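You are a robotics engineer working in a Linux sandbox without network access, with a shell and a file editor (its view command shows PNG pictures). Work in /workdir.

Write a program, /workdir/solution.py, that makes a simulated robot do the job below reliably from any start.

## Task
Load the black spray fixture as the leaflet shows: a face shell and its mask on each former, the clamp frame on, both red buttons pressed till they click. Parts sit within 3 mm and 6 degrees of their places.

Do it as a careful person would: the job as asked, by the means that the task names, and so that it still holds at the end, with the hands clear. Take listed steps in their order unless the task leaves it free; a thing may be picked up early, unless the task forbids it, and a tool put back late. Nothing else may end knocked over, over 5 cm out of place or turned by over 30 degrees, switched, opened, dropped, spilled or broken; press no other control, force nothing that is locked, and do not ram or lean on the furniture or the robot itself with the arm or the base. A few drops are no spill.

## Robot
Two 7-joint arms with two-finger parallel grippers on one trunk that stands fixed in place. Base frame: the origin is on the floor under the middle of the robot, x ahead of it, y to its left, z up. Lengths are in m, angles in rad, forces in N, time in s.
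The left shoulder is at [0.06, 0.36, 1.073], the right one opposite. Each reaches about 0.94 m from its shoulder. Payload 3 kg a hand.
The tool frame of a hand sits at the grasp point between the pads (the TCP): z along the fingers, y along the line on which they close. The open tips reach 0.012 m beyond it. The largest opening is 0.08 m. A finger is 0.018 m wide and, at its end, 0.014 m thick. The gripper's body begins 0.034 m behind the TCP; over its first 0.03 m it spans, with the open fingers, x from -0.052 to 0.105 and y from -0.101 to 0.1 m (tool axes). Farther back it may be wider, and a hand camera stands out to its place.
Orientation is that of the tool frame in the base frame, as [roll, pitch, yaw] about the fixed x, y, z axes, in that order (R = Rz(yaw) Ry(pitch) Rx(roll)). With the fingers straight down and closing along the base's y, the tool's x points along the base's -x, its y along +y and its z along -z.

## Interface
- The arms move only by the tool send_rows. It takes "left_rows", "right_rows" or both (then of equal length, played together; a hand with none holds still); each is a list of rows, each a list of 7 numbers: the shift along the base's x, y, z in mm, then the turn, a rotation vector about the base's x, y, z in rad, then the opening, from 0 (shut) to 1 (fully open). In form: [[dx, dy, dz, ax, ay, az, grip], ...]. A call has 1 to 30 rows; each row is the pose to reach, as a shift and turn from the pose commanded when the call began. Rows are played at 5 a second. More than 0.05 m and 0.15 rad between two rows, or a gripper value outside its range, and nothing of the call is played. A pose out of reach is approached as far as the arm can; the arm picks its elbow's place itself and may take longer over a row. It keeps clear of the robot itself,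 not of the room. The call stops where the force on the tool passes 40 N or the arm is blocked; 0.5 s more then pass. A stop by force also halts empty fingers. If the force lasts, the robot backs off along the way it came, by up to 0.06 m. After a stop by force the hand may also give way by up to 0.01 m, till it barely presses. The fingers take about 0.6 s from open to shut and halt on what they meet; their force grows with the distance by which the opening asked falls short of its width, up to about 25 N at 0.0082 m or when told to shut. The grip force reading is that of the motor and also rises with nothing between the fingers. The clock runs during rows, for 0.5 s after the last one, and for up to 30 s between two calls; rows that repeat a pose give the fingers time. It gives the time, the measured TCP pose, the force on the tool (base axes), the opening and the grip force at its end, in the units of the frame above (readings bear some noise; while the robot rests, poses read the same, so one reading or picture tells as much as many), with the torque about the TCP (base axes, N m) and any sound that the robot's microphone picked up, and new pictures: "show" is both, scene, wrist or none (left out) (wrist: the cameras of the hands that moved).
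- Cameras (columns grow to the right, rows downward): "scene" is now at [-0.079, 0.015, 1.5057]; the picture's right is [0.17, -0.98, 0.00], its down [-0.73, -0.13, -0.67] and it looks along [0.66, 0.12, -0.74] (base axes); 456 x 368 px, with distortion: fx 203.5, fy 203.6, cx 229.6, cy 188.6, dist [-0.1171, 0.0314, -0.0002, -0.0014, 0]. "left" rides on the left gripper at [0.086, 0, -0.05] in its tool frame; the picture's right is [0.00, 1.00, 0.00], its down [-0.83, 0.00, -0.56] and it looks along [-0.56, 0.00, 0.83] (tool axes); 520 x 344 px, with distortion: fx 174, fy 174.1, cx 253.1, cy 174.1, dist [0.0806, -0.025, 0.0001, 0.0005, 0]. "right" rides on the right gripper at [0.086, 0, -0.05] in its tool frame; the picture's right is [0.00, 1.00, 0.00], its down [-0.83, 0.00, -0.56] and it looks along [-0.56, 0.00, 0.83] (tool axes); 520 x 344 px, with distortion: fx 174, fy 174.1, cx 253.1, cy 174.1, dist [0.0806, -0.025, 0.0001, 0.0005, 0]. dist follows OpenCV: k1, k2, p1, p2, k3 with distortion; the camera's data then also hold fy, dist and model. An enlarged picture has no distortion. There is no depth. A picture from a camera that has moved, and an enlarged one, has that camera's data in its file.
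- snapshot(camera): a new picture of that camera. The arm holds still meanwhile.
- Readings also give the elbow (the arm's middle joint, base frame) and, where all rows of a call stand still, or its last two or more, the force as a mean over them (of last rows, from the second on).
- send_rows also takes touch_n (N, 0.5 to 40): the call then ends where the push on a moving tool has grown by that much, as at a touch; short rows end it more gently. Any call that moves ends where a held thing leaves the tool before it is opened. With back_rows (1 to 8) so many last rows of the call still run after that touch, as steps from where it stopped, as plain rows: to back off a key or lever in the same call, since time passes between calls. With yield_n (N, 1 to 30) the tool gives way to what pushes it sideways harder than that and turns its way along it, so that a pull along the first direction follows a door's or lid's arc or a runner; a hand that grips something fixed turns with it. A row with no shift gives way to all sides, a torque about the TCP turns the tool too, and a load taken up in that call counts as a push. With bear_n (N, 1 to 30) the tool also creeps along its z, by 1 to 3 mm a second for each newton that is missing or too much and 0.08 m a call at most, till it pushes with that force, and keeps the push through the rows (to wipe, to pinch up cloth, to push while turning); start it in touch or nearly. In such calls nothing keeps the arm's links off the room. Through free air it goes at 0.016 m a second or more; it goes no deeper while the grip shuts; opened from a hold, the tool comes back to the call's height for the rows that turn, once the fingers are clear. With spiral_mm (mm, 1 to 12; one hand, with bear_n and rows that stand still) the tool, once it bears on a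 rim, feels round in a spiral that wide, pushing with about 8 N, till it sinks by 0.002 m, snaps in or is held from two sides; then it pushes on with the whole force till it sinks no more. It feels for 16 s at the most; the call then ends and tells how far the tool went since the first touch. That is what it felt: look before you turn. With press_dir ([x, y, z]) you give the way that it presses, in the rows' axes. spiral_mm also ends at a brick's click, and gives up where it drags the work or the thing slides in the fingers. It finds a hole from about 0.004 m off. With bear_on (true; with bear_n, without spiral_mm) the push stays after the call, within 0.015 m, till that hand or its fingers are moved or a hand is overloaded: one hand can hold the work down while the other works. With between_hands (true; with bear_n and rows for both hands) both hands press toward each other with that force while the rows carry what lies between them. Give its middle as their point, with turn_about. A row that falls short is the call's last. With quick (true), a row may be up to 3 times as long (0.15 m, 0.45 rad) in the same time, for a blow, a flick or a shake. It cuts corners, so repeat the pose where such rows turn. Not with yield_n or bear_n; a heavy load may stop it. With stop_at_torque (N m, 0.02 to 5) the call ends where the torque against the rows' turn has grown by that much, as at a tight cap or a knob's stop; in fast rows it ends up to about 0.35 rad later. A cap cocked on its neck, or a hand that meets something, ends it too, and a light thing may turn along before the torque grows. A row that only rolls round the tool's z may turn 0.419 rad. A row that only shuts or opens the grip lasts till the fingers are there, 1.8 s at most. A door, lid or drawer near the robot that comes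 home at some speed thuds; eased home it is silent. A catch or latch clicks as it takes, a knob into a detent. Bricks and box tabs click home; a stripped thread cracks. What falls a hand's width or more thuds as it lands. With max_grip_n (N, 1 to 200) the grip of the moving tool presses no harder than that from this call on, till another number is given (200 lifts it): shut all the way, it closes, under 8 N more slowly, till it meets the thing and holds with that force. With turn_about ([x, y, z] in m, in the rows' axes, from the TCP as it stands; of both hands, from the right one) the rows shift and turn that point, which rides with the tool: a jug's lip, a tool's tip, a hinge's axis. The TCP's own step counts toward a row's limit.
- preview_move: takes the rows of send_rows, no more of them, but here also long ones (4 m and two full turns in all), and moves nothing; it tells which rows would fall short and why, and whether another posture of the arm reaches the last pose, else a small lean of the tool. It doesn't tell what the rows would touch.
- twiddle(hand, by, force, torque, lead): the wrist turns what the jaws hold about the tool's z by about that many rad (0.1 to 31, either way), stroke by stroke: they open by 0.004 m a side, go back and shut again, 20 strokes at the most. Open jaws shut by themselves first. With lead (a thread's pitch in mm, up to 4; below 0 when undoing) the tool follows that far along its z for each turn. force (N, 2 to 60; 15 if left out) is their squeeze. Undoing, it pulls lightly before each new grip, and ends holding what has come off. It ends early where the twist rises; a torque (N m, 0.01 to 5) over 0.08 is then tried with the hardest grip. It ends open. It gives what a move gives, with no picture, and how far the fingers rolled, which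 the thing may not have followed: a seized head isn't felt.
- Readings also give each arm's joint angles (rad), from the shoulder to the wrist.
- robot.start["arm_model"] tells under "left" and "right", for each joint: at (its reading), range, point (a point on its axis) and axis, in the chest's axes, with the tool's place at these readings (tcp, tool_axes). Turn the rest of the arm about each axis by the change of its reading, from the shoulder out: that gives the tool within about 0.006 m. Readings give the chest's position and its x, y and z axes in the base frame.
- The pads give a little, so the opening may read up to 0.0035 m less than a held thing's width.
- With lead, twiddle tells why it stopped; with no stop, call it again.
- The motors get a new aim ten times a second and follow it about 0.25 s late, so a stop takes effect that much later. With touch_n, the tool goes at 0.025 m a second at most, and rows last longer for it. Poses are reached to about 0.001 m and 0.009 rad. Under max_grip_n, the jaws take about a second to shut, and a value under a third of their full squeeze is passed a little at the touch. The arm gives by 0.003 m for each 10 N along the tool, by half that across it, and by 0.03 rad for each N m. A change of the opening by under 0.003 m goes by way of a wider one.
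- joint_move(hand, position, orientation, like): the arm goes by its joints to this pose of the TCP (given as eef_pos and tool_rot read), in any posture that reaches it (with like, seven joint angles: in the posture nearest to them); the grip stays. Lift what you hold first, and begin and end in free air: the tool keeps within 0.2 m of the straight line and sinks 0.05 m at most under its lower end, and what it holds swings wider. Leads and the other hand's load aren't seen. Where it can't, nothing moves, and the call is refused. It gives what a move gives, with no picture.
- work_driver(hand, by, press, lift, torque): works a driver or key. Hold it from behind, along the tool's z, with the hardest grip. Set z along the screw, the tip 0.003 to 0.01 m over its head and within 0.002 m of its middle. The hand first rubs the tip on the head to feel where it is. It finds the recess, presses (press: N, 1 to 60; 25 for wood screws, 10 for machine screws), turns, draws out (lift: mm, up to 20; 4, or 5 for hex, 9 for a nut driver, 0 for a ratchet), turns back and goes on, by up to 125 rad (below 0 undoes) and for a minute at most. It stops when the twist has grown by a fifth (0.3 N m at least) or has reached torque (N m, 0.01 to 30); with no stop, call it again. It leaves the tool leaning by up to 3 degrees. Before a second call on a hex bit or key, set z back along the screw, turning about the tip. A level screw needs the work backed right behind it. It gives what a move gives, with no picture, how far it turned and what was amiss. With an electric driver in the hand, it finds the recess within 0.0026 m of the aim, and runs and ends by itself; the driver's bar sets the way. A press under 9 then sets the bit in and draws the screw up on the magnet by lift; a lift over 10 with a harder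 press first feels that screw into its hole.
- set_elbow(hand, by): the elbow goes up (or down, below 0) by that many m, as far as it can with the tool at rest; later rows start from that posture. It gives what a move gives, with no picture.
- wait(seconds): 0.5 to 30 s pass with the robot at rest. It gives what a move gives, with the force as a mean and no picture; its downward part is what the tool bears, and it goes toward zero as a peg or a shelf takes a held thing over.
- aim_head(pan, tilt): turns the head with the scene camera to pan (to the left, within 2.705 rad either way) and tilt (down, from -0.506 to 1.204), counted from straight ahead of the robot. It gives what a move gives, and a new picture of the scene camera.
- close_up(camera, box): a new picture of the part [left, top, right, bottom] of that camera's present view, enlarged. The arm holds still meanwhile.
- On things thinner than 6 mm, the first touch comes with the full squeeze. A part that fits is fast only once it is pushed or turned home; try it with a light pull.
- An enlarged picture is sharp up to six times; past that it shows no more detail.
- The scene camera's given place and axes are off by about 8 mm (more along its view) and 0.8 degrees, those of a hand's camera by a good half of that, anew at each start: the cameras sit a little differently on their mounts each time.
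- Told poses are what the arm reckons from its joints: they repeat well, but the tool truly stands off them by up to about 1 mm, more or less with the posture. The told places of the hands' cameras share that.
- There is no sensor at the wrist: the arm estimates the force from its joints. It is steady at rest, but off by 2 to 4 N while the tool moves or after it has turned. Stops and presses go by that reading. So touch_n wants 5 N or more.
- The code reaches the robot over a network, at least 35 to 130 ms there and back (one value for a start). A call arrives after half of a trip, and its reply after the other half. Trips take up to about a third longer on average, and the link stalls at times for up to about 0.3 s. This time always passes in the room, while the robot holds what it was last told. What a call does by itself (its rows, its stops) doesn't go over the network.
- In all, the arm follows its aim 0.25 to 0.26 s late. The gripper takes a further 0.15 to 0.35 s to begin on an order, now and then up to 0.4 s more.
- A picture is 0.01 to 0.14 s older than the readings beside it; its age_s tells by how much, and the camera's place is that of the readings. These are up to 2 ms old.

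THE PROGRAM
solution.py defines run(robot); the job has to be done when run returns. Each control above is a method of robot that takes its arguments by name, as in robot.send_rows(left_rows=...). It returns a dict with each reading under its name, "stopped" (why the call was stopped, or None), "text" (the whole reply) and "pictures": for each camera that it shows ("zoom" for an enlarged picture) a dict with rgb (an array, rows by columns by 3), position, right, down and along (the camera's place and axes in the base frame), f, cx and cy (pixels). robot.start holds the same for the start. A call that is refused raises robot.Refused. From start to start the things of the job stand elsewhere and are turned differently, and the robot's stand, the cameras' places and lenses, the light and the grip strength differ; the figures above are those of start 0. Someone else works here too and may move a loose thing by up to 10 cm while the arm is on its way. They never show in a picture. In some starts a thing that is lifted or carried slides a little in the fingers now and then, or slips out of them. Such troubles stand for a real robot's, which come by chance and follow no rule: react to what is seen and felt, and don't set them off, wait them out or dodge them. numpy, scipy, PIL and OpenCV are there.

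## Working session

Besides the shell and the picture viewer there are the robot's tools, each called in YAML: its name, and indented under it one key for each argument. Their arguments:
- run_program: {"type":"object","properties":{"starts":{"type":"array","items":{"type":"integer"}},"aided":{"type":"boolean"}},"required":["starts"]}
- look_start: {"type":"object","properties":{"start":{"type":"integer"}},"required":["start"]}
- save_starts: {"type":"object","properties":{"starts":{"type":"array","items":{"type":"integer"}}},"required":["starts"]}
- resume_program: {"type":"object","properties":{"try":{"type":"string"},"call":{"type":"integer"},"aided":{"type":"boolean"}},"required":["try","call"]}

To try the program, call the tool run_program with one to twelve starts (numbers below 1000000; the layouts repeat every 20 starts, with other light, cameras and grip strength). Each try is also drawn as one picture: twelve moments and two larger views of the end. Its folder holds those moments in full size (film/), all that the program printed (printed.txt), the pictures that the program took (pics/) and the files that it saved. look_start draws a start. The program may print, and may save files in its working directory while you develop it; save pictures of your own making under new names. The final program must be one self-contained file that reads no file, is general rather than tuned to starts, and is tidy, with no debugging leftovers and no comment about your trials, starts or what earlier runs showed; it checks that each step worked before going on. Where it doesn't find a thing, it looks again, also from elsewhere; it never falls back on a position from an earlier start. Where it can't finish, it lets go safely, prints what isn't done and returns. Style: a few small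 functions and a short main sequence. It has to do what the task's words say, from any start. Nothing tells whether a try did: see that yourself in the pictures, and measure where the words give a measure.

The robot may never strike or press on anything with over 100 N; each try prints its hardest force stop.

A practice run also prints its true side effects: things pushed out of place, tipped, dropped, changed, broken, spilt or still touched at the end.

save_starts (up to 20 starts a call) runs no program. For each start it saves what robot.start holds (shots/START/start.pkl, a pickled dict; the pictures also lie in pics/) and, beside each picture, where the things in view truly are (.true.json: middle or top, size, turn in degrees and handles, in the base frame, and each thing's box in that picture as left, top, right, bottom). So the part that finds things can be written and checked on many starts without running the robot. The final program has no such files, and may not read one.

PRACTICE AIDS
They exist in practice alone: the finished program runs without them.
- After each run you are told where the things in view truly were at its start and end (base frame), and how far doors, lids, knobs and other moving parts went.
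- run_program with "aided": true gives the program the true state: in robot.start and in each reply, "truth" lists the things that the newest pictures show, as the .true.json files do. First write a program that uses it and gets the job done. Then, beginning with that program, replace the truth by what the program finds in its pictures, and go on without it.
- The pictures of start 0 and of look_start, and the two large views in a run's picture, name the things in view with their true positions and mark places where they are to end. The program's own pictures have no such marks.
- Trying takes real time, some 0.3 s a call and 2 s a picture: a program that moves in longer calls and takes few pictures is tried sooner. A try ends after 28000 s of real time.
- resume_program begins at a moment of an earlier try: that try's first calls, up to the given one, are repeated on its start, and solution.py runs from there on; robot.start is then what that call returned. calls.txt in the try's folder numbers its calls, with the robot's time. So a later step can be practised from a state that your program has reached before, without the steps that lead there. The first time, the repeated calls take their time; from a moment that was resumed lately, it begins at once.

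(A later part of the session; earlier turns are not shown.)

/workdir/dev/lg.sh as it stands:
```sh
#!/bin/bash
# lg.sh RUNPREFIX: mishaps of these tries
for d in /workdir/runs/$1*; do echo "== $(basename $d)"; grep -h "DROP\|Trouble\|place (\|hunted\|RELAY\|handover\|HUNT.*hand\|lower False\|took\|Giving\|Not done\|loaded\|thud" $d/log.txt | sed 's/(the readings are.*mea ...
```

run_program:
  starts: [40,44,49,54,55,56,57,58]

```text
start 40: the program ran to its end; ended at 721 s after 408 calls; force stops 0; side effects: none; picture: runs/027_start40/film.png
truly, at the start (base frame, m): white face shell middle [0.49, -0.153, 0.762], turned -82.0 degrees; brass eye mask middle [0.687, 0.347, 0.765], turned -100.0 degrees; white face shell middle [0.486, -0.221, 0.762], turned -109.0 degrees; brass eye mask middle [0.822, 0.443, 0.765], turned -94.0 degrees; white face shell middle [0.572, -0.158, 0.762], turned -102.0 degrees; steel mouth mask middle [0.69, 0.497, 0.763], turned 110.0 degrees; white face shell middle [0.592, -0.225, 0.762], turned 1.0 degrees; steel mouth mask middle [0.819, 0.359, 0.765], turned -90.0 degrees; blue clamp frame middle [0.711, 0.114, 0.769], turned -105.0 degrees; red clamp button middle [0.759, -0.191, 0.761], turned 125.0 degrees; red clamp button middle [0.721, -0.098, 0.761], turned -111.0 degrees; wooden rest middle [0.711, 0.114, 0.756], turned -105.0 degrees; tray of face shells middle [0.53, -0.19, 0.757], turned -94.0 degrees; steel paint mask with 9 windows middle [0.4, 0.2, 0.76], turned -104.0 degrees; tray of face masks middle [0.761, 0.403, 0.757], turned -92.0 degrees; masking leaflet middle [0.944, 0.053, 0.883], turned -86.0 degrees
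truly, at the end (base frame, m): white face shell middle [0.589, 0.134, 0.77], turned -89.0 degrees; brass eye mask middle [0.59, 0.202, 0.777], turned -90.0 degrees; white face shell middle [0.589, 0.202, 0.77], turned -90.0 degrees; brass eye mask middle [0.59, 0.134, 0.777], turned -90.0 degrees; white face shell middle [0.589, -0.002, 0.77], turned -91.0 degrees; steel mouth mask middle [0.59, -0.002, 0.777], turned -90.0 degrees; white face shell middle [0.589, 0.066, 0.77], turned -90.0 degrees; steel mouth mask middle [0.59, 0.066, 0.777], turned -90.0 degrees; blue clamp frame middle [0.59, 0.1, 0.788], turned 90.0 degrees; red clamp button middle [0.59, -0.052, 0.806], turned 107.0 degrees; red clamp button middle [0.59, 0.252, 0.808], turned -98.0 degrees; red stop button of the right fume booth middle [0.508, 0.598, 0.985], slid to -0.0 (shut 0.0, open 0.004); green start button of the right fume booth middle [0.508, 0.604, 0.898], slid to -0.0 (shut 0.0, open 0.004); steel paint mask with 15 windows middle [0.41, 0.45, 0.761], turned -84.0 degrees; fan speed knob of the right fume booth middle [0.505, 0.598, 0.82], turned to 0.0 degrees (shut 0.0, open 120.0); small red tray middle [0.368, 0.71, 0.764], turned -86.0 degrees
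truly, parts that move: red stop button of the right fume booth slides from 0 (shut) to 4 (open) mm: -0 at the start, -0 to -0 on the way, -0 at the end; green start button of the right fume booth slides from 0 (shut) to 4 (open) mm: -0 at the start, -0 to -0 on the way, -0 at the end; fan speed knob of the right fume booth turns from 0 (shut) to 120 (open) degrees: 0 at the start, 0 to 0 on the way, 0 at the end
Trouble: a face shell is not where it was
Trouble: injected drop
Trouble: injected drop
The fixture is loaded.

start 44: the program ran to its end; ended at 2294 s after 959 calls; force stops 0; side effects: none; picture: runs/027_start44/film.png
truly, at the start (base frame, m): white face shell middle [0.509, -0.161, 0.762], turned -78.0 degrees; brass eye mask middle [0.613, 0.398, 0.765], turned -87.0 degrees; white face shell middle [0.509, -0.229, 0.762], turned -105.0 degrees; brass eye mask middle [0.732, 0.481, 0.765], turned -92.0 degrees; white face shell middle [0.591, -0.161, 0.762], turned -98.0 degrees; steel mouth mask middle [0.598, 0.515, 0.765], turned -86.0 degrees; white face shell middle [0.591, -0.229, 0.762], turned -70.0 degrees; steel mouth mask middle [0.747, 0.393, 0.765], turned -88.0 degrees; blue clamp frame middle [0.697, 0.125, 0.769], turned -91.0 degrees; red clamp button middle [0.696, -0.231, 0.761], turned 137.0 degrees; red clamp button middle [0.692, -0.077, 0.761], turned -128.0 degrees; tray of face shells middle [0.551, -0.195, 0.757], turned -90.0 degrees; steel paint mask with 9 windows middle [0.4, 0.2, 0.76], turned -104.0 degrees; wooden rest middle [0.697, 0.125, 0.756], turned -91.0 degrees
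truly, at the end (base frame, m): white face shell middle [0.589, -0.002, 0.77], turned -90.0 degrees; brass eye mask middle [0.59, 0.202, 0.777], turned -90.0 degrees; white face shell middle [0.589, 0.202, 0.77], turned -90.0 degrees; brass eye mask middle [0.59, 0.134, 0.777], turned -90.0 degrees; white face shell middle [0.589, 0.066, 0.77], turned -90.0 degrees; steel mouth mask middle [0.59, 0.066, 0.777], turned -90.0 degrees; white face shell middle [0.589, 0.134, 0.77], turned -90.0 degrees; steel mouth mask middle [0.676, 0.129, 0.78], turned 60.0 degrees; blue clamp frame middle [0.697, 0.125, 0.769], turned -91.0 degrees; red clamp button middle [0.696, -0.231, 0.761], turned 137.0 degrees; red clamp button middle [0.692, -0.077, 0.761], turned -128.0 degrees; green start button of the right fume booth middle [0.508, 0.604, 0.898], slid to -0.0 (shut 0.0, open 0.004); steel paint mask with 15 windows middle [0.41, 0.45, 0.761], turned -84.0 degrees; fan speed knob of the right fume booth middle [0.505, 0.598, 0.82], turned to 0.0 degrees (shut 0.0, open 120.0); small red tray middle [0.368, 0.71, 0.764], turned -86.0 degrees
truly, parts that move: red stop button of the right fume booth slides from 0 (shut) to 4 (open) mm: -0 at the start, -0 to -0 on the way, -0 at the end; green start button of the right fume booth slides from 0 (shut) to 4 (open) mm: -0 at the start, -0 to -0 on the way, -0 at the end; fan speed knob of the right fume booth turns from 0 (shut) to 120 (open) degrees: 0 at the start, 0 to 0 on the way, 0 at the end
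Trouble: injected drop
Trouble: no steel mouth mask was found
Trouble: no steel mouth mask was found
Trouble: no steel mouth mask was found
Trouble: no steel mouth mask was found
Trouble: no steel mouth mask was found
Trouble: no steel mouth mask was found
Trouble: no steel mouth mask was found
Trouble: no steel mouth mask was found
Not done: steel mouth mask, clamp frame, red button, red button

start 49: the program ran to its end; ended at 1205 s after 601 calls; force stops 0; side effects: none; picture: runs/027_start49/film.png
truly, at the start (base frame, m): white face shell middle [0.481, -0.157, 0.762], turned 0.0 degrees; brass eye mask middle [0.575, 0.4, 0.765], turned -93.0 degrees; white face shell middle [0.471, -0.226, 0.762], turned -102.0 degrees; brass eye mask middle [0.702, 0.471, 0.765], turned -98.0 degrees; white face shell middle [0.549, -0.154, 0.762], turned -95.0 degrees; steel mouth mask middle [0.584, 0.484, 0.765], turned -99.0 degrees; white face shell middle [0.553, -0.222, 0.762], turned -67.0 degrees; steel mouth mask middle [0.693, 0.388, 0.765], turned -94.0 degrees; blue clamp frame middle [0.665, 0.144, 0.769], turned -100.0 degrees; red clamp button middle [0.644, -0.128, 0.761], turned 11.0 degrees; red clamp button middle [0.367, -0.233, 0.761], turned 47.0 degrees; wooden rest middle [0.665, 0.144, 0.756], turned -100.0 degrees; tray of face shells middle [0.511, -0.19, 0.757], turned -87.0 degrees; masking leaflet middle [0.895, 0.072, 0.883], turned -99.0 degrees; steel paint mask with 9 windows middle [0.35, 0.2, 0.76], turned -104.0 degrees; tray of face masks middle [0.638, 0.436, 0.757], turned -96.0 degrees
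truly, at the end (base frame, m): white face shell middle [0.539, 0.202, 0.77], turned -90.0 degrees; brass eye mask middle [0.54, 0.202, 0.777], turned -90.0 degrees; white face shell middle [0.539, 0.066, 0.77], turned -91.0 degrees; brass eye mask middle [0.54, 0.134, 0.777], turned -90.0 degrees; white face shell middle [0.539, 0.134, 0.77], turned -91.0 degrees; steel mouth mask middle [0.54, -0.002, 0.777], turned -90.0 degrees; white face shell middle [0.539, -0.002, 0.77], turned -91.0 degrees; steel mouth mask middle [0.54, 0.066, 0.777], turned -90.0 degrees; blue clamp frame middle [0.539, 0.1, 0.788], turned 90.0 degrees; red clamp button middle [0.54, -0.052, 0.806], turned 16.0 degrees; red clamp button middle [0.54, 0.252, 0.806], turned 49.0 degrees; red stop button of the right fume booth middle [0.458, 0.598, 0.985], slid to -0.0 (shut 0.0, open 0.004); green start button of the right fume booth middle [0.458, 0.604, 0.898], slid to -0.0 (shut 0.0, open 0.004); steel paint mask with 15 windows middle [0.36, 0.45, 0.761], turned -84.0 degrees; small red tray middle [0.318, 0.71, 0.764], turned -86.0 degrees
truly, parts that move: red stop button of the right fume booth slides from 0 (shut) to 4 (open) mm: -0 at the start, -0 to -0 on the way, -0 at the end; green start button of the right fume booth slides from 0 (shut) to 4 (open) mm: -0 at the start, -0 to -0 on the way, -0 at the end; fan speed knob of the right fume booth turns from 0 (shut) to 120 (open) degrees: 0 at the start, 0 to 0 on the way, 0 at the end
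Trouble: injected drop
Trouble: the left arm was stopped (None)
Trouble: injected drop
Trouble: injected drop
Trouble: the left arm was stopped (stopped in row 15 (left hand): the held thing left the tool; the commanded pose is now the measured one)
Trouble: the left arm was stopped (stopped in row 13 (left hand): the held thing left the tool; the commanded pose is now the measured one)
The fixture is loaded.

start 54: the program ran to its end; ended at 955 s after 473 calls; force stops 0; side effects: none; picture: runs/027_start54/film.png
truly, at the start (base frame, m): white face shell middle [0.36, -0.15, 0.762], turned -124.0 degrees; brass eye mask middle [0.494, 0.401, 0.765], turned -86.0 degrees; white face shell middle [0.376, -0.231, 0.762], turned -97.0 degrees; brass eye mask middle [0.61, 0.487, 0.765], turned -91.0 degrees; white face shell middle [0.448, -0.152, 0.762], turned -90.0 degrees; steel mouth mask middle [0.492, 0.485, 0.765], turned -92.0 degrees; white face shell middle [0.486, -0.228, 0.762], turned -172.0 degrees; steel mouth mask middle [0.613, 0.387, 0.765], turned 82.0 degrees; blue clamp frame middle [0.622, 0.147, 0.769], turned -98.0 degrees; red clamp button middle [0.649, -0.159, 0.761], turned 160.0 degrees; red clamp button middle [0.556, -0.172, 0.761], turned 89.0 degrees; tray of face shells middle [0.413, -0.191, 0.757], turned -82.0 degrees; wooden rest middle [0.622, 0.147, 0.756], turned -98.0 degrees; steel paint mask with 9 windows middle [0.3, 0.2, 0.76], turned -104.0 degrees; masking leaflet middle [0.847, 0.055, 0.883], turned -81.0 degrees
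truly, at the end (base frame, m): white face shell middle [0.489, 0.202, 0.77], turned -91.0 degrees; brass eye mask middle [0.49, 0.202, 0.777], turned -90.0 degrees; white face shell middle [0.489, 0.134, 0.77], turned -90.0 degrees; brass eye mask middle [0.49, 0.134, 0.777], turned -90.0 degrees; white face shell middle [0.489, 0.065, 0.77], turned -90.0 degrees; steel mouth mask middle [0.49, 0.162, 0.788], turned 89.0 degrees; white face shell middle [0.489, -0.002, 0.77], turned -89.0 degrees; steel mouth mask middle [0.507, 0.112, 0.787], turned -83.0 degrees; blue clamp frame middle [0.622, 0.147, 0.769], turned -98.0 degrees; red clamp button middle [0.649, -0.159, 0.761], turned 160.0 degrees; red clamp button middle [0.556, -0.172, 0.761], turned 89.0 degrees; red stop button of the right fume booth middle [0.408, 0.598, 0.985], slid to -0.0 (shut 0.0, open 0.004); green start button of the right fume booth middle [0.408, 0.604, 0.898], slid to -0.0 (shut 0.0, open 0.004); fan speed knob of the right fume booth middle [0.405, 0.598, 0.82], turned to 0.0 degrees (shut 0.0, open 120.0); steel paint mask with 15 windows middle [0.31, 0.45, 0.761], turned -84.0 degrees; tray of face masks middle [0.552, 0.444, 0.757], turned -89.0 degrees
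truly, parts that move: red stop button of the right fume booth slides from 0 (shut) to 4 (open) mm: -0 at the start, -0 to -0 on the way, -0 at the end; green start button of the right fume booth slides from 0 (shut) to 4 (open) mm: -0 at the start, -0 to -0 on the way, -0 at the end; fan speed knob of the right fume booth turns from 0 (shut) to 120 (open) degrees: 0 at the start, 0 to 0 on the way, 0 at the end
Trouble: injected drop
Trouble: the left arm was stopped (None)
Trouble: the left arm was stopped (None)
Trouble: the left arm was stopped (None)
Trouble: the left arm was stopped (None)
Trouble: injected drop
Trouble: the left arm was stopped (None)
Trouble: the left arm was stopped (None)
Not done: steel mouth mask, steel mouth mask, clamp frame, red button, red button

start 55: the program ran to its end; ended at 483 s after 254 calls; force stops 0; side effects: face shell is still touched; picture: runs/027_start55/film.png
truly, at the start (base frame, m): white face shell middle [0.516, -0.156, 0.762], turned -71.0 degrees; brass eye mask middle [0.608, 0.349, 0.765], turned -87.0 degrees; white face shell middle [0.524, -0.223, 0.762], turned -98.0 degrees; brass eye mask middle [0.726, 0.433, 0.765], turned -92.0 degrees; white face shell middle [0.597, -0.146, 0.762], turned -91.0 degrees; steel mouth mask middle [0.608, 0.433, 0.765], turned -93.0 degrees; white face shell middle [0.605, -0.214, 0.762], turned -63.0 degrees; steel mouth mask middle [0.726, 0.349, 0.765], turned -88.0 degrees; blue clamp frame middle [0.72, 0.109, 0.769], turned -99.0 degrees; red clamp button middle [0.752, -0.116, 0.761], turned 112.0 degrees; red clamp button middle [0.757, -0.181, 0.761], turned -124.0 degrees; steel paint mask with 9 windows middle [0.4, 0.2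, 0.76], turned -104.0 degrees; tray of face shells middle [0.561, -0.185, 0.757], turned -83.0 degrees; wooden rest middle [0.72, 0.109, 0.756], turned -99.0 degrees; tray of face masks middle [0.667, 0.391, 0.757], turned -90.0 degrees; red stop button of the right fume booth middle [0.508, 0.598, 0.985], slid to -0.0 (shut 0.0, open 0.004)
truly, at the end (base frame, m): white face shell middle [0.457, -0.013, 0.956], turned 8.0 degrees; brass eye mask middle [0.608, 0.349, 0.765], turned -87.0 degrees; white face shell middle [0.589, 0.202, 0.77], turned -91.0 degrees; brass eye mask middle [0.726, 0.433, 0.765], turned -92.0 degrees; white face shell middle [0.597, -0.147, 0.762], turned -92.0 degrees; steel mouth mask middle [0.608, 0.433, 0.765], turned -93.0 degrees; white face shell middle [0.589, 0.134, 0.77], turned -91.0 degrees; steel mouth mask middle [0.726, 0.349, 0.765], turned -88.0 degrees; blue clamp frame middle [0.72, 0.109, 0.769], turned -99.0 degrees; red clamp button middle [0.752, -0.116, 0.761], turned 112.0 degrees; red clamp button middle [0.757, -0.181, 0.761], turned -124.0 degrees; tray of face shells middle [0.561, -0.185, 0.757], turned -83.0 degrees; steel paint mask with 9 windows middle [0.4, 0.2, 0.76], turned -104.0 degrees; wooden rest middle [0.72, 0.109, 0.756], turned -99.0 degrees
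truly, parts that move: red stop button of the right fume booth slides from 0 (shut) to 4 (open) mm: -0 at the start, -0 to -0 on the way, -0 at the end; green start button of the right fume booth slides from 0 (shut) to 4 (open) mm: -0 at the start, -0 to -0 on the way, -0 at the end; fan speed knob of the right fume booth turns from 0 (shut) to 120 (open) degrees: 0 at the start, 0 to 0 on the way, 0 at the end
Trouble: injected drop
Trouble: injected drop
Trouble: injected drop
Trouble: the right arm was stopped (None)
Trouble: the right arm was stopped (stopped in row 7 (right hand): the arm was blocked; the commanded pose is now the measured one)
Trouble: the right arm was stopped (stopped in row 3 (right hand): the arm was blocked (forearm on something outside); the commanded pose i
Trouble: the right arm was stopped (stopped in row 3 (right hand): the arm was blocked (forearm on something outside); the commanded pose i
Trouble: the right arm was stopped (stopped in row 3 (right hand): the arm was blocked (forearm on something outside); the commanded pose i
Trouble: the right arm was stopped (stopped in row 2 (right hand): the arm was blocked (forearm on something outside); the commanded pose i
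Giving up: the right arm was stopped (stopped in row 2 (right hand): the arm was blocked (forearm on something outside); the commanded pose i
Not done: face shell, face shell, brass eye mask, brass eye mask, steel mouth mask, steel mouth mask, clamp frame, red button, red

start 56: the program ran to its end; ended at 797 s after 399 calls; force stops 0; side effects: none; picture: runs/027_start56/film.png
truly, at the start (base frame, m): white face shell middle [0.398, -0.155, 0.762], turned -72.0 degrees; brass eye mask middle [0.538, 0.369, 0.765], turned -87.0 degrees; white face shell middle [0.405, -0.223, 0.762], turned -99.0 degrees; brass eye mask middle [0.656, 0.454, 0.765], turned -92.0 degrees; white face shell middle [0.48, -0.146, 0.762], turned -92.0 degrees; steel mouth mask middle [0.538, 0.453, 0.765], turned -93.0 degrees; white face shell middle [0.487, -0.214, 0.762], turned -64.0 degrees; steel mouth mask middle [0.656, 0.37, 0.765], turned -88.0 degrees; blue clamp frame middle [0.627, 0.089, 0.769], turned -88.0 degrees; red clamp button middle [0.665, -0.148, 0.761], turned 15.0 degrees; red clamp button middle [0.612, -0.189, 0.761], turned -180.0 degrees; tray of face shells middle [0.443, -0.185, 0.757], turned -84.0 degrees; wooden rest middle [0.627, 0.089, 0.756], turned -88.0 degrees; masking leaflet middle [0.81, -0.055, 0.883], turned -91.0 degrees; tray of face masks middle [0.597, 0.412, 0.757], turned -90.0 degrees; steel paint mask with 9 windows middle [0.3, 0.2, 0.76], turned -104.0 degrees
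truly, at the end (base frame, m): white face shell middle [0.489, 0.066, 0.77], turned -90.0 degrees; brass eye mask middle [0.49, 0.202, 0.777], turned -90.0 degrees; white face shell middle [0.489, 0.202, 0.77], turned -91.0 degrees; brass eye mask middle [0.49, 0.134, 0.777], turned -90.0 degrees; white face shell middle [0.489, -0.002, 0.77], turned -90.0 degrees; steel mouth mask middle [0.49, -0.002, 0.777], turned -90.0 degrees; white face shell middle [0.489, 0.134, 0.77], turned -90.0 degrees; steel mouth mask middle [0.49, 0.066, 0.777], turned -90.0 degrees; blue clamp frame middle [0.49, 0.1, 0.788], turned -90.0 degrees; red clamp button middle [0.49, -0.052, 0.806], turned 16.0 degrees; red clamp button middle [0.49, 0.252, 0.808], turned 175.0 degrees; red stop button of the right fume booth middle [0.408, 0.598, 0.985], slid to -0.0 (shut 0.0, open 0.004); green start button of the right fume booth middle [0.408, 0.604, 0.898], slid to -0.0 (shut 0.0, open 0.004); fan speed knob of the right fume booth middle [0.405, 0.598, 0.82], turned to 0.0 degrees (shut 0.0, open 120.0); steel paint mask with 15 windows middle [0.31, 0.45, 0.761], turned -84.0 degrees; small red tray middle [0.268, 0.71, 0.764], turned -86.0 degrees
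truly, parts that move: red stop button of the right fume booth slides from 0 (shut) to 4 (open) mm: -0 at the start, -0 to -0 on the way, -0 at the end; green start button of the right fume booth slides from 0 (shut) to 4 (open) mm: -0 at the start, -0 to -0 on the way, -0 at the end; fan speed knob of the right fume booth turns from 0 (shut) to 120 (open) degrees: 0 at the start, 0 to 0 on the way, 0 at the end
Trouble: injected drop
Trouble: injected drop
Trouble: a steel mouth mask is not where it was
The fixture is loaded.

start 57: the program ran to its end; ended at 624 s after 311 calls; force stops 0; side effects: face shell is still touched; picture: runs/027_start57/film.png
truly, at the start (base frame, m): white face shell middle [0.475, -0.165, 0.762], turned -1.0 degrees; brass eye mask middle [0.623, 0.358, 0.765], turned -82.0 degrees; white face shell middle [0.458, -0.232, 0.762], turned -105.0 degrees; brass eye mask middle [0.734, 0.452, 0.765], turned -87.0 degrees; white face shell middle [0.54, -0.163, 0.762], turned -98.0 degrees; steel mouth mask middle [0.616, 0.442, 0.765], turned -88.0 degrees; white face shell middle [0.54, -0.232, 0.762], turned -70.0 degrees; steel mouth mask middle [0.741, 0.368, 0.765], turned -83.0 degrees; blue clamp frame middle [0.744, 0.089, 0.769], turned -89.0 degrees; red clamp button middle [0.632, -0.204, 0.761], turned 64.0 degrees; red clamp button middle [0.628, -0.085, 0.761], turned -44.0 degrees; tray of face shells middle [0.5, -0.198, 0.757], turned -90.0 degrees; steel paint mask with 9 windows middle [0.4, 0.2, 0.76], turned -104.0 degrees; wooden rest middle [0.744, 0.089, 0.756], turned -89.0 degrees
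truly, at the end (base frame, m): white face shell middle [0.455, -0.007, 0.956], turned -1.0 degrees; brass eye mask middle [0.623, 0.358, 0.765], turned -82.0 degrees; white face shell middle [0.589, 0.066, 0.77], turned -91.0 degrees; brass eye mask middle [0.734, 0.452, 0.765], turned -87.0 degrees; white face shell middle [0.589, 0.134, 0.77], turned -89.0 degrees; steel mouth mask middle [0.616, 0.442, 0.765], turned -88.0 degrees; white face shell middle [0.589, 0.202, 0.77], turned -91.0 degrees; steel mouth mask middle [0.741, 0.368, 0.765], turned -83.0 degrees; blue clamp frame middle [0.744, 0.089, 0.769], turned -89.0 degrees; red clamp button middle [0.632, -0.204, 0.761], turned 64.0 degrees; red clamp button middle [0.628, -0.085, 0.761], turned -44.0 degrees; tray of face shells middle [0.5, -0.198, 0.757], turned -90.0 degrees; steel paint mask with 9 windows middle [0.4, 0.2, 0.76], turned -104.0 degrees; wooden rest middle [0.744, 0.089, 0.756], turned -89.0 degrees
truly, parts that move: red stop button of the right fume booth slides from 0 (shut) to 4 (open) mm: -0 at the start, -0 to -0 on the way, -0 at the end; green start button of the right fume booth slides from 0 (shut) to 4 (open) mm: -0 at the start, -0 to -0 on the way, -0 at the end; fan speed knob of the right fume booth turns from 0 (shut) to 120 (open) degrees: 0 at the start, 0 to 0 on the way, 0 at the end
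Trouble: injected drop
Trouble: the right arm was stopped (stopped in row 8 (right hand): the held thing left the tool; the commanded pose is now the measured one
Trouble: injected drop
Trouble: the right arm was stopped (None)
Trouble: the right arm was stopped (stopped in row 8 (right hand): the arm was blocked; the commanded pose is now the measured one)
Trouble: the right arm was stopped (stopped in row 3 (right hand): the arm was blocked (forearm on something outside); the commanded pose i
Trouble: the right arm was stopped (stopped in row 3 (right hand): the arm was blocked (forearm on something outside); the commanded pose i
Trouble: the right arm was stopped (stopped in row 3 (right hand): the arm was blocked (forearm on something outside); the commanded pose i
Trouble: the right arm was stopped (stopped in row 3 (right hand): the arm was blocked (forearm on something outside); the commanded pose i
Trouble: the right arm was stopped (stopped in row 2 (right hand): the arm was blocked (forearm on something outside); the commanded pose i
Giving up: the right arm was stopped (stopped in row 2 (right hand): the arm was blocked (forearm on something outside); the commanded pose i
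Not done: face shell, brass eye mask, brass eye mask, steel mouth mask, steel mouth mask, clamp frame, red button, red button

start 58: the program ran to its end; ended at 1999 s after 873 calls; force stops 0; side effects: none; picture: runs/027_start58/film.png
truly, at the start (base frame, m): white face shell middle [0.458, -0.146, 0.762], turned -78.0 degrees; brass eye mask middle [0.555, 0.404, 0.765], turned -90.0 degrees; white face shell middle [0.458, -0.214, 0.762], turned -105.0 degrees; brass eye mask middle [0.677, 0.482, 0.765], turned -95.0 degrees; white face shell middle [0.54, -0.146, 0.762], turned -98.0 degrees; steel mouth mask middle [0.559, 0.488, 0.765], turned -96.0 degrees; white face shell middle [0.54, -0.214, 0.762], turned -70.0 degrees; steel mouth mask middle [0.673, 0.398, 0.765], turned -91.0 degrees; blue clamp frame middle [0.674, 0.153, 0.769], turned -89.0 degrees; red clamp button middle [0.647, -0.26, 0.761], turned 131.0 degrees; red clamp button middle [0.715, -0.063, 0.761], turned 158.0 degrees; wooden rest middle [0.674, 0.153, 0.756], turned -89.0 degrees; masking leaflet middle [0.871, -0.003, 0.883], turned -85.0 degrees; tray of face shells middle [0.5, -0.18, 0.757], turned -90.0 degrees; steel paint mask with 9 windows middle [0.35, 0.2, 0.76], turned -104.0 degrees
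truly, at the end (base frame, m): white face shell middle [0.539, 0.134, 0.77], turned -90.0 degrees; brass eye mask middle [0.54, 0.202, 0.777], turned -90.0 degrees; white face shell middle [0.539, 0.066, 0.77], turned -90.0 degrees; brass eye mask middle [0.54, 0.134, 0.777], turned -90.0 degrees; white face shell middle [0.539, -0.002, 0.77], turned -90.0 degrees; steel mouth mask middle [0.541, 0.052, 0.778], turned -91.0 degrees; white face shell middle [0.539, 0.202, 0.77], turned -90.0 degrees; steel mouth mask middle [0.54, -0.002, 0.777], turned -90.0 degrees; blue clamp frame middle [0.674, 0.153, 0.769], turned -89.0 degrees; red clamp button middle [0.647, -0.26, 0.761], turned 131.0 degrees; red clamp button middle [0.715, -0.063, 0.761], turned 158.0 degrees; green start button of the right fume booth middle [0.458, 0.604, 0.898], slid to -0.0 (shut 0.0, open 0.004); fan speed knob of the right fume booth middle [0.455, 0.598, 0.82], turned to 0.0 degrees (shut 0.0, open 120.0); steel paint mask with 15 windows middle [0.36, 0.45, 0.761], turned -84.0 degrees; small red tray middle [0.318, 0.71, 0.764], turned -86.0 degrees
truly, parts that move: red stop button of the right fume booth slides from 0 (shut) to 4 (open) mm: -0 at the start, -0 to -0 on the way, -0 at the end; green start button of the right fume booth slides from 0 (shut) to 4 (open) mm: -0 at the start, -0 to -0 on the way, -0 at the end; fan speed knob of the right fume booth turns from 0 (shut) to 120 (open) degrees: 0 at the start, 0 to 0 on the way, 0 at the end
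Trouble: injected drop
Trouble: injected drop
Trouble: a steel mouth mask is no longer in its place
Trouble: no steel mouth mask was found
Trouble: no steel mouth mask was found
Trouble: no steel mouth mask was found
Trouble: no steel mouth mask was found
Trouble: no steel mouth mask was found
Trouble: no steel mouth mask was found
Not done: steel mouth mask, clamp frame, red button, red button
```

```bash
cd /workdir/dev; sed -i 's/"DROP\\|Trouble\\|place (/"DROP\\|Trouble\\|  place /' lg.sh; ./lg.sh 027_start44 9; ./lg.sh 027_start54 24; ./lg.sh 027_start55 16; ./lg.sh 027_start58 14; ./lg.sh 027_start49 24
```

```text
== 027_start44
 489 DROP steel mouth mask 21 31 (0.6203 0.1118 0.8200 y-89 t0.2)
 491 Trouble: injected drop
 714 [53, 54]   place NONE (0.5286 -0.1300 0.7592 y-180 t90.0) 0.12 0.08 middle [ 528.61 -141.01  759.23] 7 s
 737 [55, 56]   place NONE (0.5961 0.1183 0.7741 y127 t90.0) 0.04 0.16 middle [597.46 107.4  774.11] 6 s
 756 [57, 58]   place NONE (0.5809 0.1135 0.7683 y0 t90.0) 0.19 0.08 middle [580.89 102.46 768.33] 6 s
 778 [59, 60]   place NONE (0.5355 -0.1257 0.7865 y0 t90.0) 0.10 0.07 middle [ 535.5  -136.7   786.49] 5 s
 800 [61, 62]   place NONE (0.7727 0.4025 0.7724 y11 t149.0) 0.06 0.07 middle [767.32 404.4  762.94] 4 s
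 841 HUNT steel mouth mask hand
 998 [69, 70]   place NONE (0.8090 -0.2258 0.8130 y175 t90.0) 0.08 0.10 middle [ 807.99 -236.71  813.03] 6 s
== 027_start54
 487 DROP steel mouth mask 30 35 (0.4902 0.0456 0.8166 y-91 t0.1)
 489 Trouble: injected drop
 715 [53, 54]   place NONE (0.4953 0.0597 0.7653 y127 t90.0) 0.08 0.23 middle [496.63  48.79 765.25] 4 s
 729 [55, 56]   place NONE (0.4843 0.1850 0.7684 y-53 t90.0) -0.07 0.15 middle [485.62 174.05 768.36] 4 s
 738 Trouble: the left arm was stopped (None)
1123 HUNT tray hand
1145 [87, 88]   place  (0.5536 0.4431 0.7507 y1 t0.5) 0.85 0.86 middle [553.61 443.09 758.67] 14 s
1309 [95, 96]   place  (0.4943 0.4848 0.7545 y-2 t0.4) 0.72 0.80 middle [494.23 484.76 765.48] 18 s
1331 [97, 98]   place NONE (0.2882 0.4597 0.7777 y169 t90.0) 0.15 0.09 middle [296.56 452.54 777.68] 2 s
1341 [99, 100]   place NONE (0.4953 0.0597 0.7653 y127 t90.0) 0.05 0.16 middle [496.63  48.79 765.25] 1 s
1351 [101, 102]   place NONE (0.4843 0.1850 0.7684 y-53 t90.0) -0.06 0.18 middle [485.62 174.05 768.36] 1 s
1358 Trouble: the left arm was stopped (None)
1507 [115, 116]   place NONE (0.2900 0.4626 0.7684 y169 t90.0) 0.01 0.08 middle [298.31 455.44 768.37] 3 s
1517 [117, 118]   place NONE (0.4928 0.0595 0.7684 y127 t90.0) 0.06 0.21 middle [494.16  48.56 768.39] 1 s
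1532 [119, 120]   place NONE (0.5073 0.3920 0.7775 y180 t149.0) 0.04 0.01 middle [502.35 389.23 768.11] 5 s
1543 [121, 122]   place NONE (0.4658 0.0823 0.8241 y-111 t90.0) 0.11 0.10 middle [464.15  93.17 824.11] 1 s
1553 [123, 124]   place NONE (0.3062 0.4784 0.7925 y-5 t90.0) -0.01 -0.04 middle [315.13 472.04 792.48] 2 s
1591 HUNT steel mouth mask hand
1718 [131, 132]   place NONE (0.3337 -0.2923 0.7927 y-106 t90.0) -0.01 0.37 middle [ 336.39 -303.02  792.68] 4 s
1734 [133, 134]   place NONE (0.3742 -0.2743 0.8245 y-106 t90.0) 0.00 0.57 middle [ 376.8  -285.01  824.55] 5 s
1747 [135, 136]   place NONE (0.3160 -0.2938 0.7897 y-106 t90.0) -0.00 0.36 middle [ 318.63 -304.44  789.73] 2 s
1755 [137, 138]   place NONE (0.3515 -0.2783 0.8209 y-106 t90.0) 0.00 0.41 middle [ 354.18 -288.97  820.92] 1 s
1771 [139, 140]   place NONE (0.2800 0.1593 0.7653 y-11 t90.0) 0.15 0.12 middle [277.93 148.46 765.25] 2 s
1804 DROP steel mouth mask 27 37 (0.4904 0.1183 0.8173 y90 t0.3)
== 027_start55
 237 DROP face shell 13 33 (0.6043 -0.0549 0.8672 y36 t0.2)
 239 Trouble: injected drop
 382 [37, 38]   place  (0.5950 -0.0940 0.7597 y-16 t30.1) 0.93 0.94 middle [593.45 -89.51 766.9 ] 15 s
 382 RELAY
 505 DROP face shell 5 25 (0.5463 -0.0876 0.7942 y-145 t0.5)
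 507 Trouble: injected drop
 692 [63, 64]   place  (0.5188 -0.1447 0.7548 y10 t0.5) 0.87 0.86 middle [ 517.73 -144.94  763.29] 28 s
 727 DROP face shell 16 24 (0.5869 0.0365 0.8565 y23 t0.1)
 729 Trouble: injected drop
 864 [83, 84]   place  (0.5718 0.0387 0.7828 y172 t156.3) 0.89 0.96 middle [574.23  40.77 774.82] 18 s
 864 RELAY
 880   choose took 4 s
 948 Trouble: the right arm was stopped (None)
 958 Trouble: the right arm was stopped ( 7 (right hand): the arm was blocked)
 963 Trouble: the right arm was stopped ( 3 (right hand): the arm was blocked (forearm on something outside))
 977 Trouble: the right arm was stopped ( 2 (right hand): the arm was blocked (forearm on something outside))
== 027_start58
 169   choose took 5 s
 519 DROP steel mouth mask 19 33 (0.5884 0.2051 0.8154 y-91 t0.2)
 521 Trouble: injected drop
 775 [55, 56]   place  (0.6080 0.3209 0.7506 y-1 t10.1) 0.77 0.84 middle [607.95 318.96 761.4 ] 39 s
 876 DROP steel mouth mask 28 31 (0.5406 0.0157 0.8229 y-90 t11.6)
 879 Trouble: injected drop
1077 [74, 75]   place  (0.5408 0.0093 0.7675 y1 t19.5) 0.84 0.85 middle [540.64  12.94 777.92] 21 s
1147 Trouble: a steel mouth mask is no longer in its place
1306 [92, 93]   place NONE (0.4785 -0.1142 0.7614 y180 t90.0) 0.09 0.09 middle [ 478.45 -125.21  761.41] 3 s
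1326 [94, 95]   place NONE (0.5113 0.1102 0.7954 y-0 t90.0) 0.11 0.19 middle [511.28  99.21 795.35] 5 s
1345 [96, 97]   place NONE (0.4856 -0.1103 0.7834 y180 t90.0) 0.10 0.12 middle [ 485.58 -121.34  783.41] 1 s
1363 [98, 99]   place NONE (0.4961 -0.0208 0.8170 y180 t90.0) 0.15 0.13 middle [496.05 -31.83 817.01] 7 s
1382 [100, 101]   place NONE (0.2279 0.3821 0.8238 y164 t90.0) -0.02 0.27 middle [220.22 390.   823.78] 2 s
1425 HUNT steel mouth mask hand
== 027_start49
 226 DROP face shell 15 33 (0.5528 -0.0303 0.8512 y32 t0.1)
 229 Trouble: injected drop
 355 [37, 38]   place  (0.5479 -0.1168 0.7805 y133 t165.9) 0.90 0.93 middle [ 548.07 -113.89  772.43] 11 s
 355 RELAY
 373   choose took 4 s
 440 Trouble: the left arm was stopped (None)
 607 [58, 59]   place NONE (0.2173 0.3974 0.8139 y-76 t90.0) 0.27 0.15 middle [223.54 391.65 814.76] 3 s
 651 [60, 61]   place  (0.5459 -0.1179 0.7802 y129 t162.8) 0.88 0.92 middle [ 546.08 -114.53  772.32] 27 s
 687 DROP face shell 23 28 (0.5463 0.1356 0.8256 y-22 t0.3)
 689 Trouble: injected drop
 826 [81, 82]   place  (0.5340 0.0950 0.7823 y40 t156.2) 0.96 0.92 middle [534.14  91.77 774.35] 25 s
 826 RELAY
 842   choose took 5 s
 901 [85, 86]   handover fit [-1.3 2.9 -3.0|1.2 -2.1 -0.4] 0.68 [0.82, 0.74]
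1036 DROP face shell 17 29 (0.5299 -0.0021 0.8375 y156 t0.3)
1038 Trouble: injected drop
1161 [109, 110]   place  (0.4558 -0.0035 0.7539 y-159 t1.2) 0.96 0.88 middle [456.58  -3.   762.37] 15 s
1208 RELAY
1226   choose took 3 s
1275 [117, 118]   handover fit [-0.9 1.1 -2.2|1.2 -3.0 -2.3] 0.66 [0.78, 0.68]
1308    move left STOP  15 (left hand): the held thing left the tool miss [0.9 0.9 0.3|0.0 -0.2 -0.2] F [-0.4 -0.9  1.3] w0.0 ['heard: thud']
1308 Trouble: the left arm was stopped ( 15 (left hand): the held thing left the tool)
1406 [134, 135]   place  (0.4471 0.0247 0.7701 y101 t178.7) 0.92 0.96 middle [446.03  25.25 761.63] 13 s
1406 RELAY
```

```bash
cd /workdir/runs; f() { echo "== $1"; grep -B$2 -A$3 -m1 "Trouble: the .* arm was stopped" $1/log.txt | sed 's/(the readings are.*measured one//; s/; the commanded pose is now the measured one//' | cut -c1-220; }; f 027_start55 7 6; f 027_start49 6 2; f 027_start54 3 2; echo; grep -B8 -A4 -m1 "stopped (None)" 027_start57/log.txt | sed 's/; the commanded pose is now the measured one//'| cut -c1-220
```

```text
== 027_start55
 880   choose took 4 s
 884   choose took 4 s
 895 [85] spot face shell (0.5720 0.0395 0.7831 y171 t156.3) d[0.6 0.6 0.0|0.0 -0.1 0.1] m0.92
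 901 [86] spot face shell (0.5719 0.0395 0.7832 y170 t156.5) d[0.0 -0.1 -0.1|0.1 -0.2 -0.2] m0.90
 901 grip face shell left grasp [6.4 -2.0 -6.0|-33.1 176.9 0.0] at (0.5719 0.0395 0.7832 y170 t156.5)
 906   width 42.5 clock 443.2
 948    move right STOP None miss [-1.2 -1.7 84.5|8.9 -20.7 -0.5] F [ 3.   1.  -2.4] w56.6 
 948 Trouble: the right arm was stopped (None)
 948 LETGO clock 464.1 ['(0.4504 0.0004 0.9600 y0 t89.8)', '(0.4550 -0.1463 0.9572 y-112 t67.4)']
 954    move right STOP None miss [-1.9 -2.0 -11.2|0.9 -0.6 -0.6] F [ 0.9  3.8 -2.5] w63.6 
 958    move right STOP stopped in row 7 (right hand): the arm was blocked miss [29.5 90.6 -44.7|24.4 71.0 -128.8] F [-0.7  4.  -1.3] w63.6 
 958 Trouble: the right arm was stopped (stopped in row 7 (right hand): the arm was blocked)
 958 LETGO clock 469.3 ['(0.4504 0.0004 0.9600 y0 t89.8)', '(0.4495 -0.1794 0.9753 y-145 t58.1)']
 961    move right STOP stopped in row 2 (right hand): the arm was blocked (forearm on something outside) miss [0.3 -2.1 -34.6|-0.1 -0.0 0.1] F [ 0.2  3.5 -1.5] w70.7 
== 027_start49
 373   choose took 4 s
 386 [39] spot face shell (0.5472 -0.1158 0.7806 y133 t166.1) d[-0.6 1.1 0.1|0.0 0.2 -0.6] m0.88
 391 [40] spot face shell (0.5468 -0.1160 0.7804 y133 t166.3) d[0.4 0.2 0.2|0.0 0.2 -0.7] m0.83
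 391 grip face shell right grasp [6.4 2.0 1.0|33.1 176.9 -0.0] at (0.5468 -0.1160 0.7804 y133 t166.3)
 398   width 42.4 clock 207.2
 440    move left STOP None miss [-0.8 1.1 84.6|-8.3 -20.1 0.3] F [-1.4 -2.1  0.4] w56.9 
 440 Trouble: the left arm was stopped (None)
 440 LETGO clock 227.6 ['(0.4554 0.1392 0.9566 y112 t68.2)', '(0.4509 -0.0001 0.9606 y0 t90.0)']
 446    move left STOP None miss [-2.7 2.0 -11.2|-1.0 -0.7 1.0] F [-1.1 -1.2 -0.8] w64.0 
== 027_start54
 715 [53, 54]   place NONE (0.4953 0.0597 0.7653 y127 t90.0) 0.08 0.23 middle [496.63  48.79 765.25] 4 s
 729 [55, 56]   place NONE (0.4843 0.1850 0.7684 y-53 t90.0) -0.07 0.15 middle [485.62 174.05 768.36] 4 s
 738    move left STOP None miss [3.8 200.1 1.5|-0.1 0.6 0.2] F [-2.6 -3.  -3.3] w6.1 
 738 Trouble: the left arm was stopped (None)
 738 LETGO clock 370.3 ['(0.2955 0.3905 0.9518 y0 t0.6)', '(0.3298 -0.4799 1.1229 y0 t0.1)']
 748 [57] spot tray (0.5530 0.4436 0.7503 y1 t0.2) d[-0.2 0.3 0.0|0.2 -0.1 0.0] m0.86

1038 [94, 95]   place  (0.5105 0.0498 0.7704 y-115 t178.4) 0.89 0.95 middle [511.09  50.59 761.88] 11 s
1038 LOAD 7 face shell -102 clock 546.0
1038 RELAY
1065 [96] spot face shell (0.5111 0.0497 0.7706 y1 t179.8) d[-0.4 -0.7 -0.3|0.1 -0.2 -0.1] m0.88
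1069 [97] spot face shell (0.5113 0.0497 0.7706 y-6 t179.7) d[-0.2 -0.1 -0.4|0.1 -0.3 -0.5] m0.85
1069 grip face shell left grasp [6.4 -2.0 1.0|-33.1 176.9 0.0] at (0.5113 0.0497 0.7706 y-6 t179.7)
1075   width 42.4 clock 579.3
1120    move right STOP None miss [-0.6 -2.0 84.4|8.7 -19.6 -0.7] F [ 0.5 -3.3 -2.6] w56.8 
1120 Trouble: the right arm was stopped (None)
1120 LETGO clock 599.8 ['(0.4498 0.0005 0.9600 y-0 t90.2)', '(0.4545 -0.1396 0.9568 y-113 t68.5)']
1126    move right STOP None miss [-1.8 -1.6 -10.5|0.5 -0.4 -0.5] F [-0.4 -3.1 -3.4] w63.8 
1130    move right STOP stopped in row 8 (right hand): the arm was blocked miss [28.2 93.4 -44.3|21.5 73.0 -133.1] F [ 0.9 -2.8 -0.1] w63.8 
1130 Trouble: the right arm was stopped (stopped in row 8 (right hand): the arm was blocked)
```

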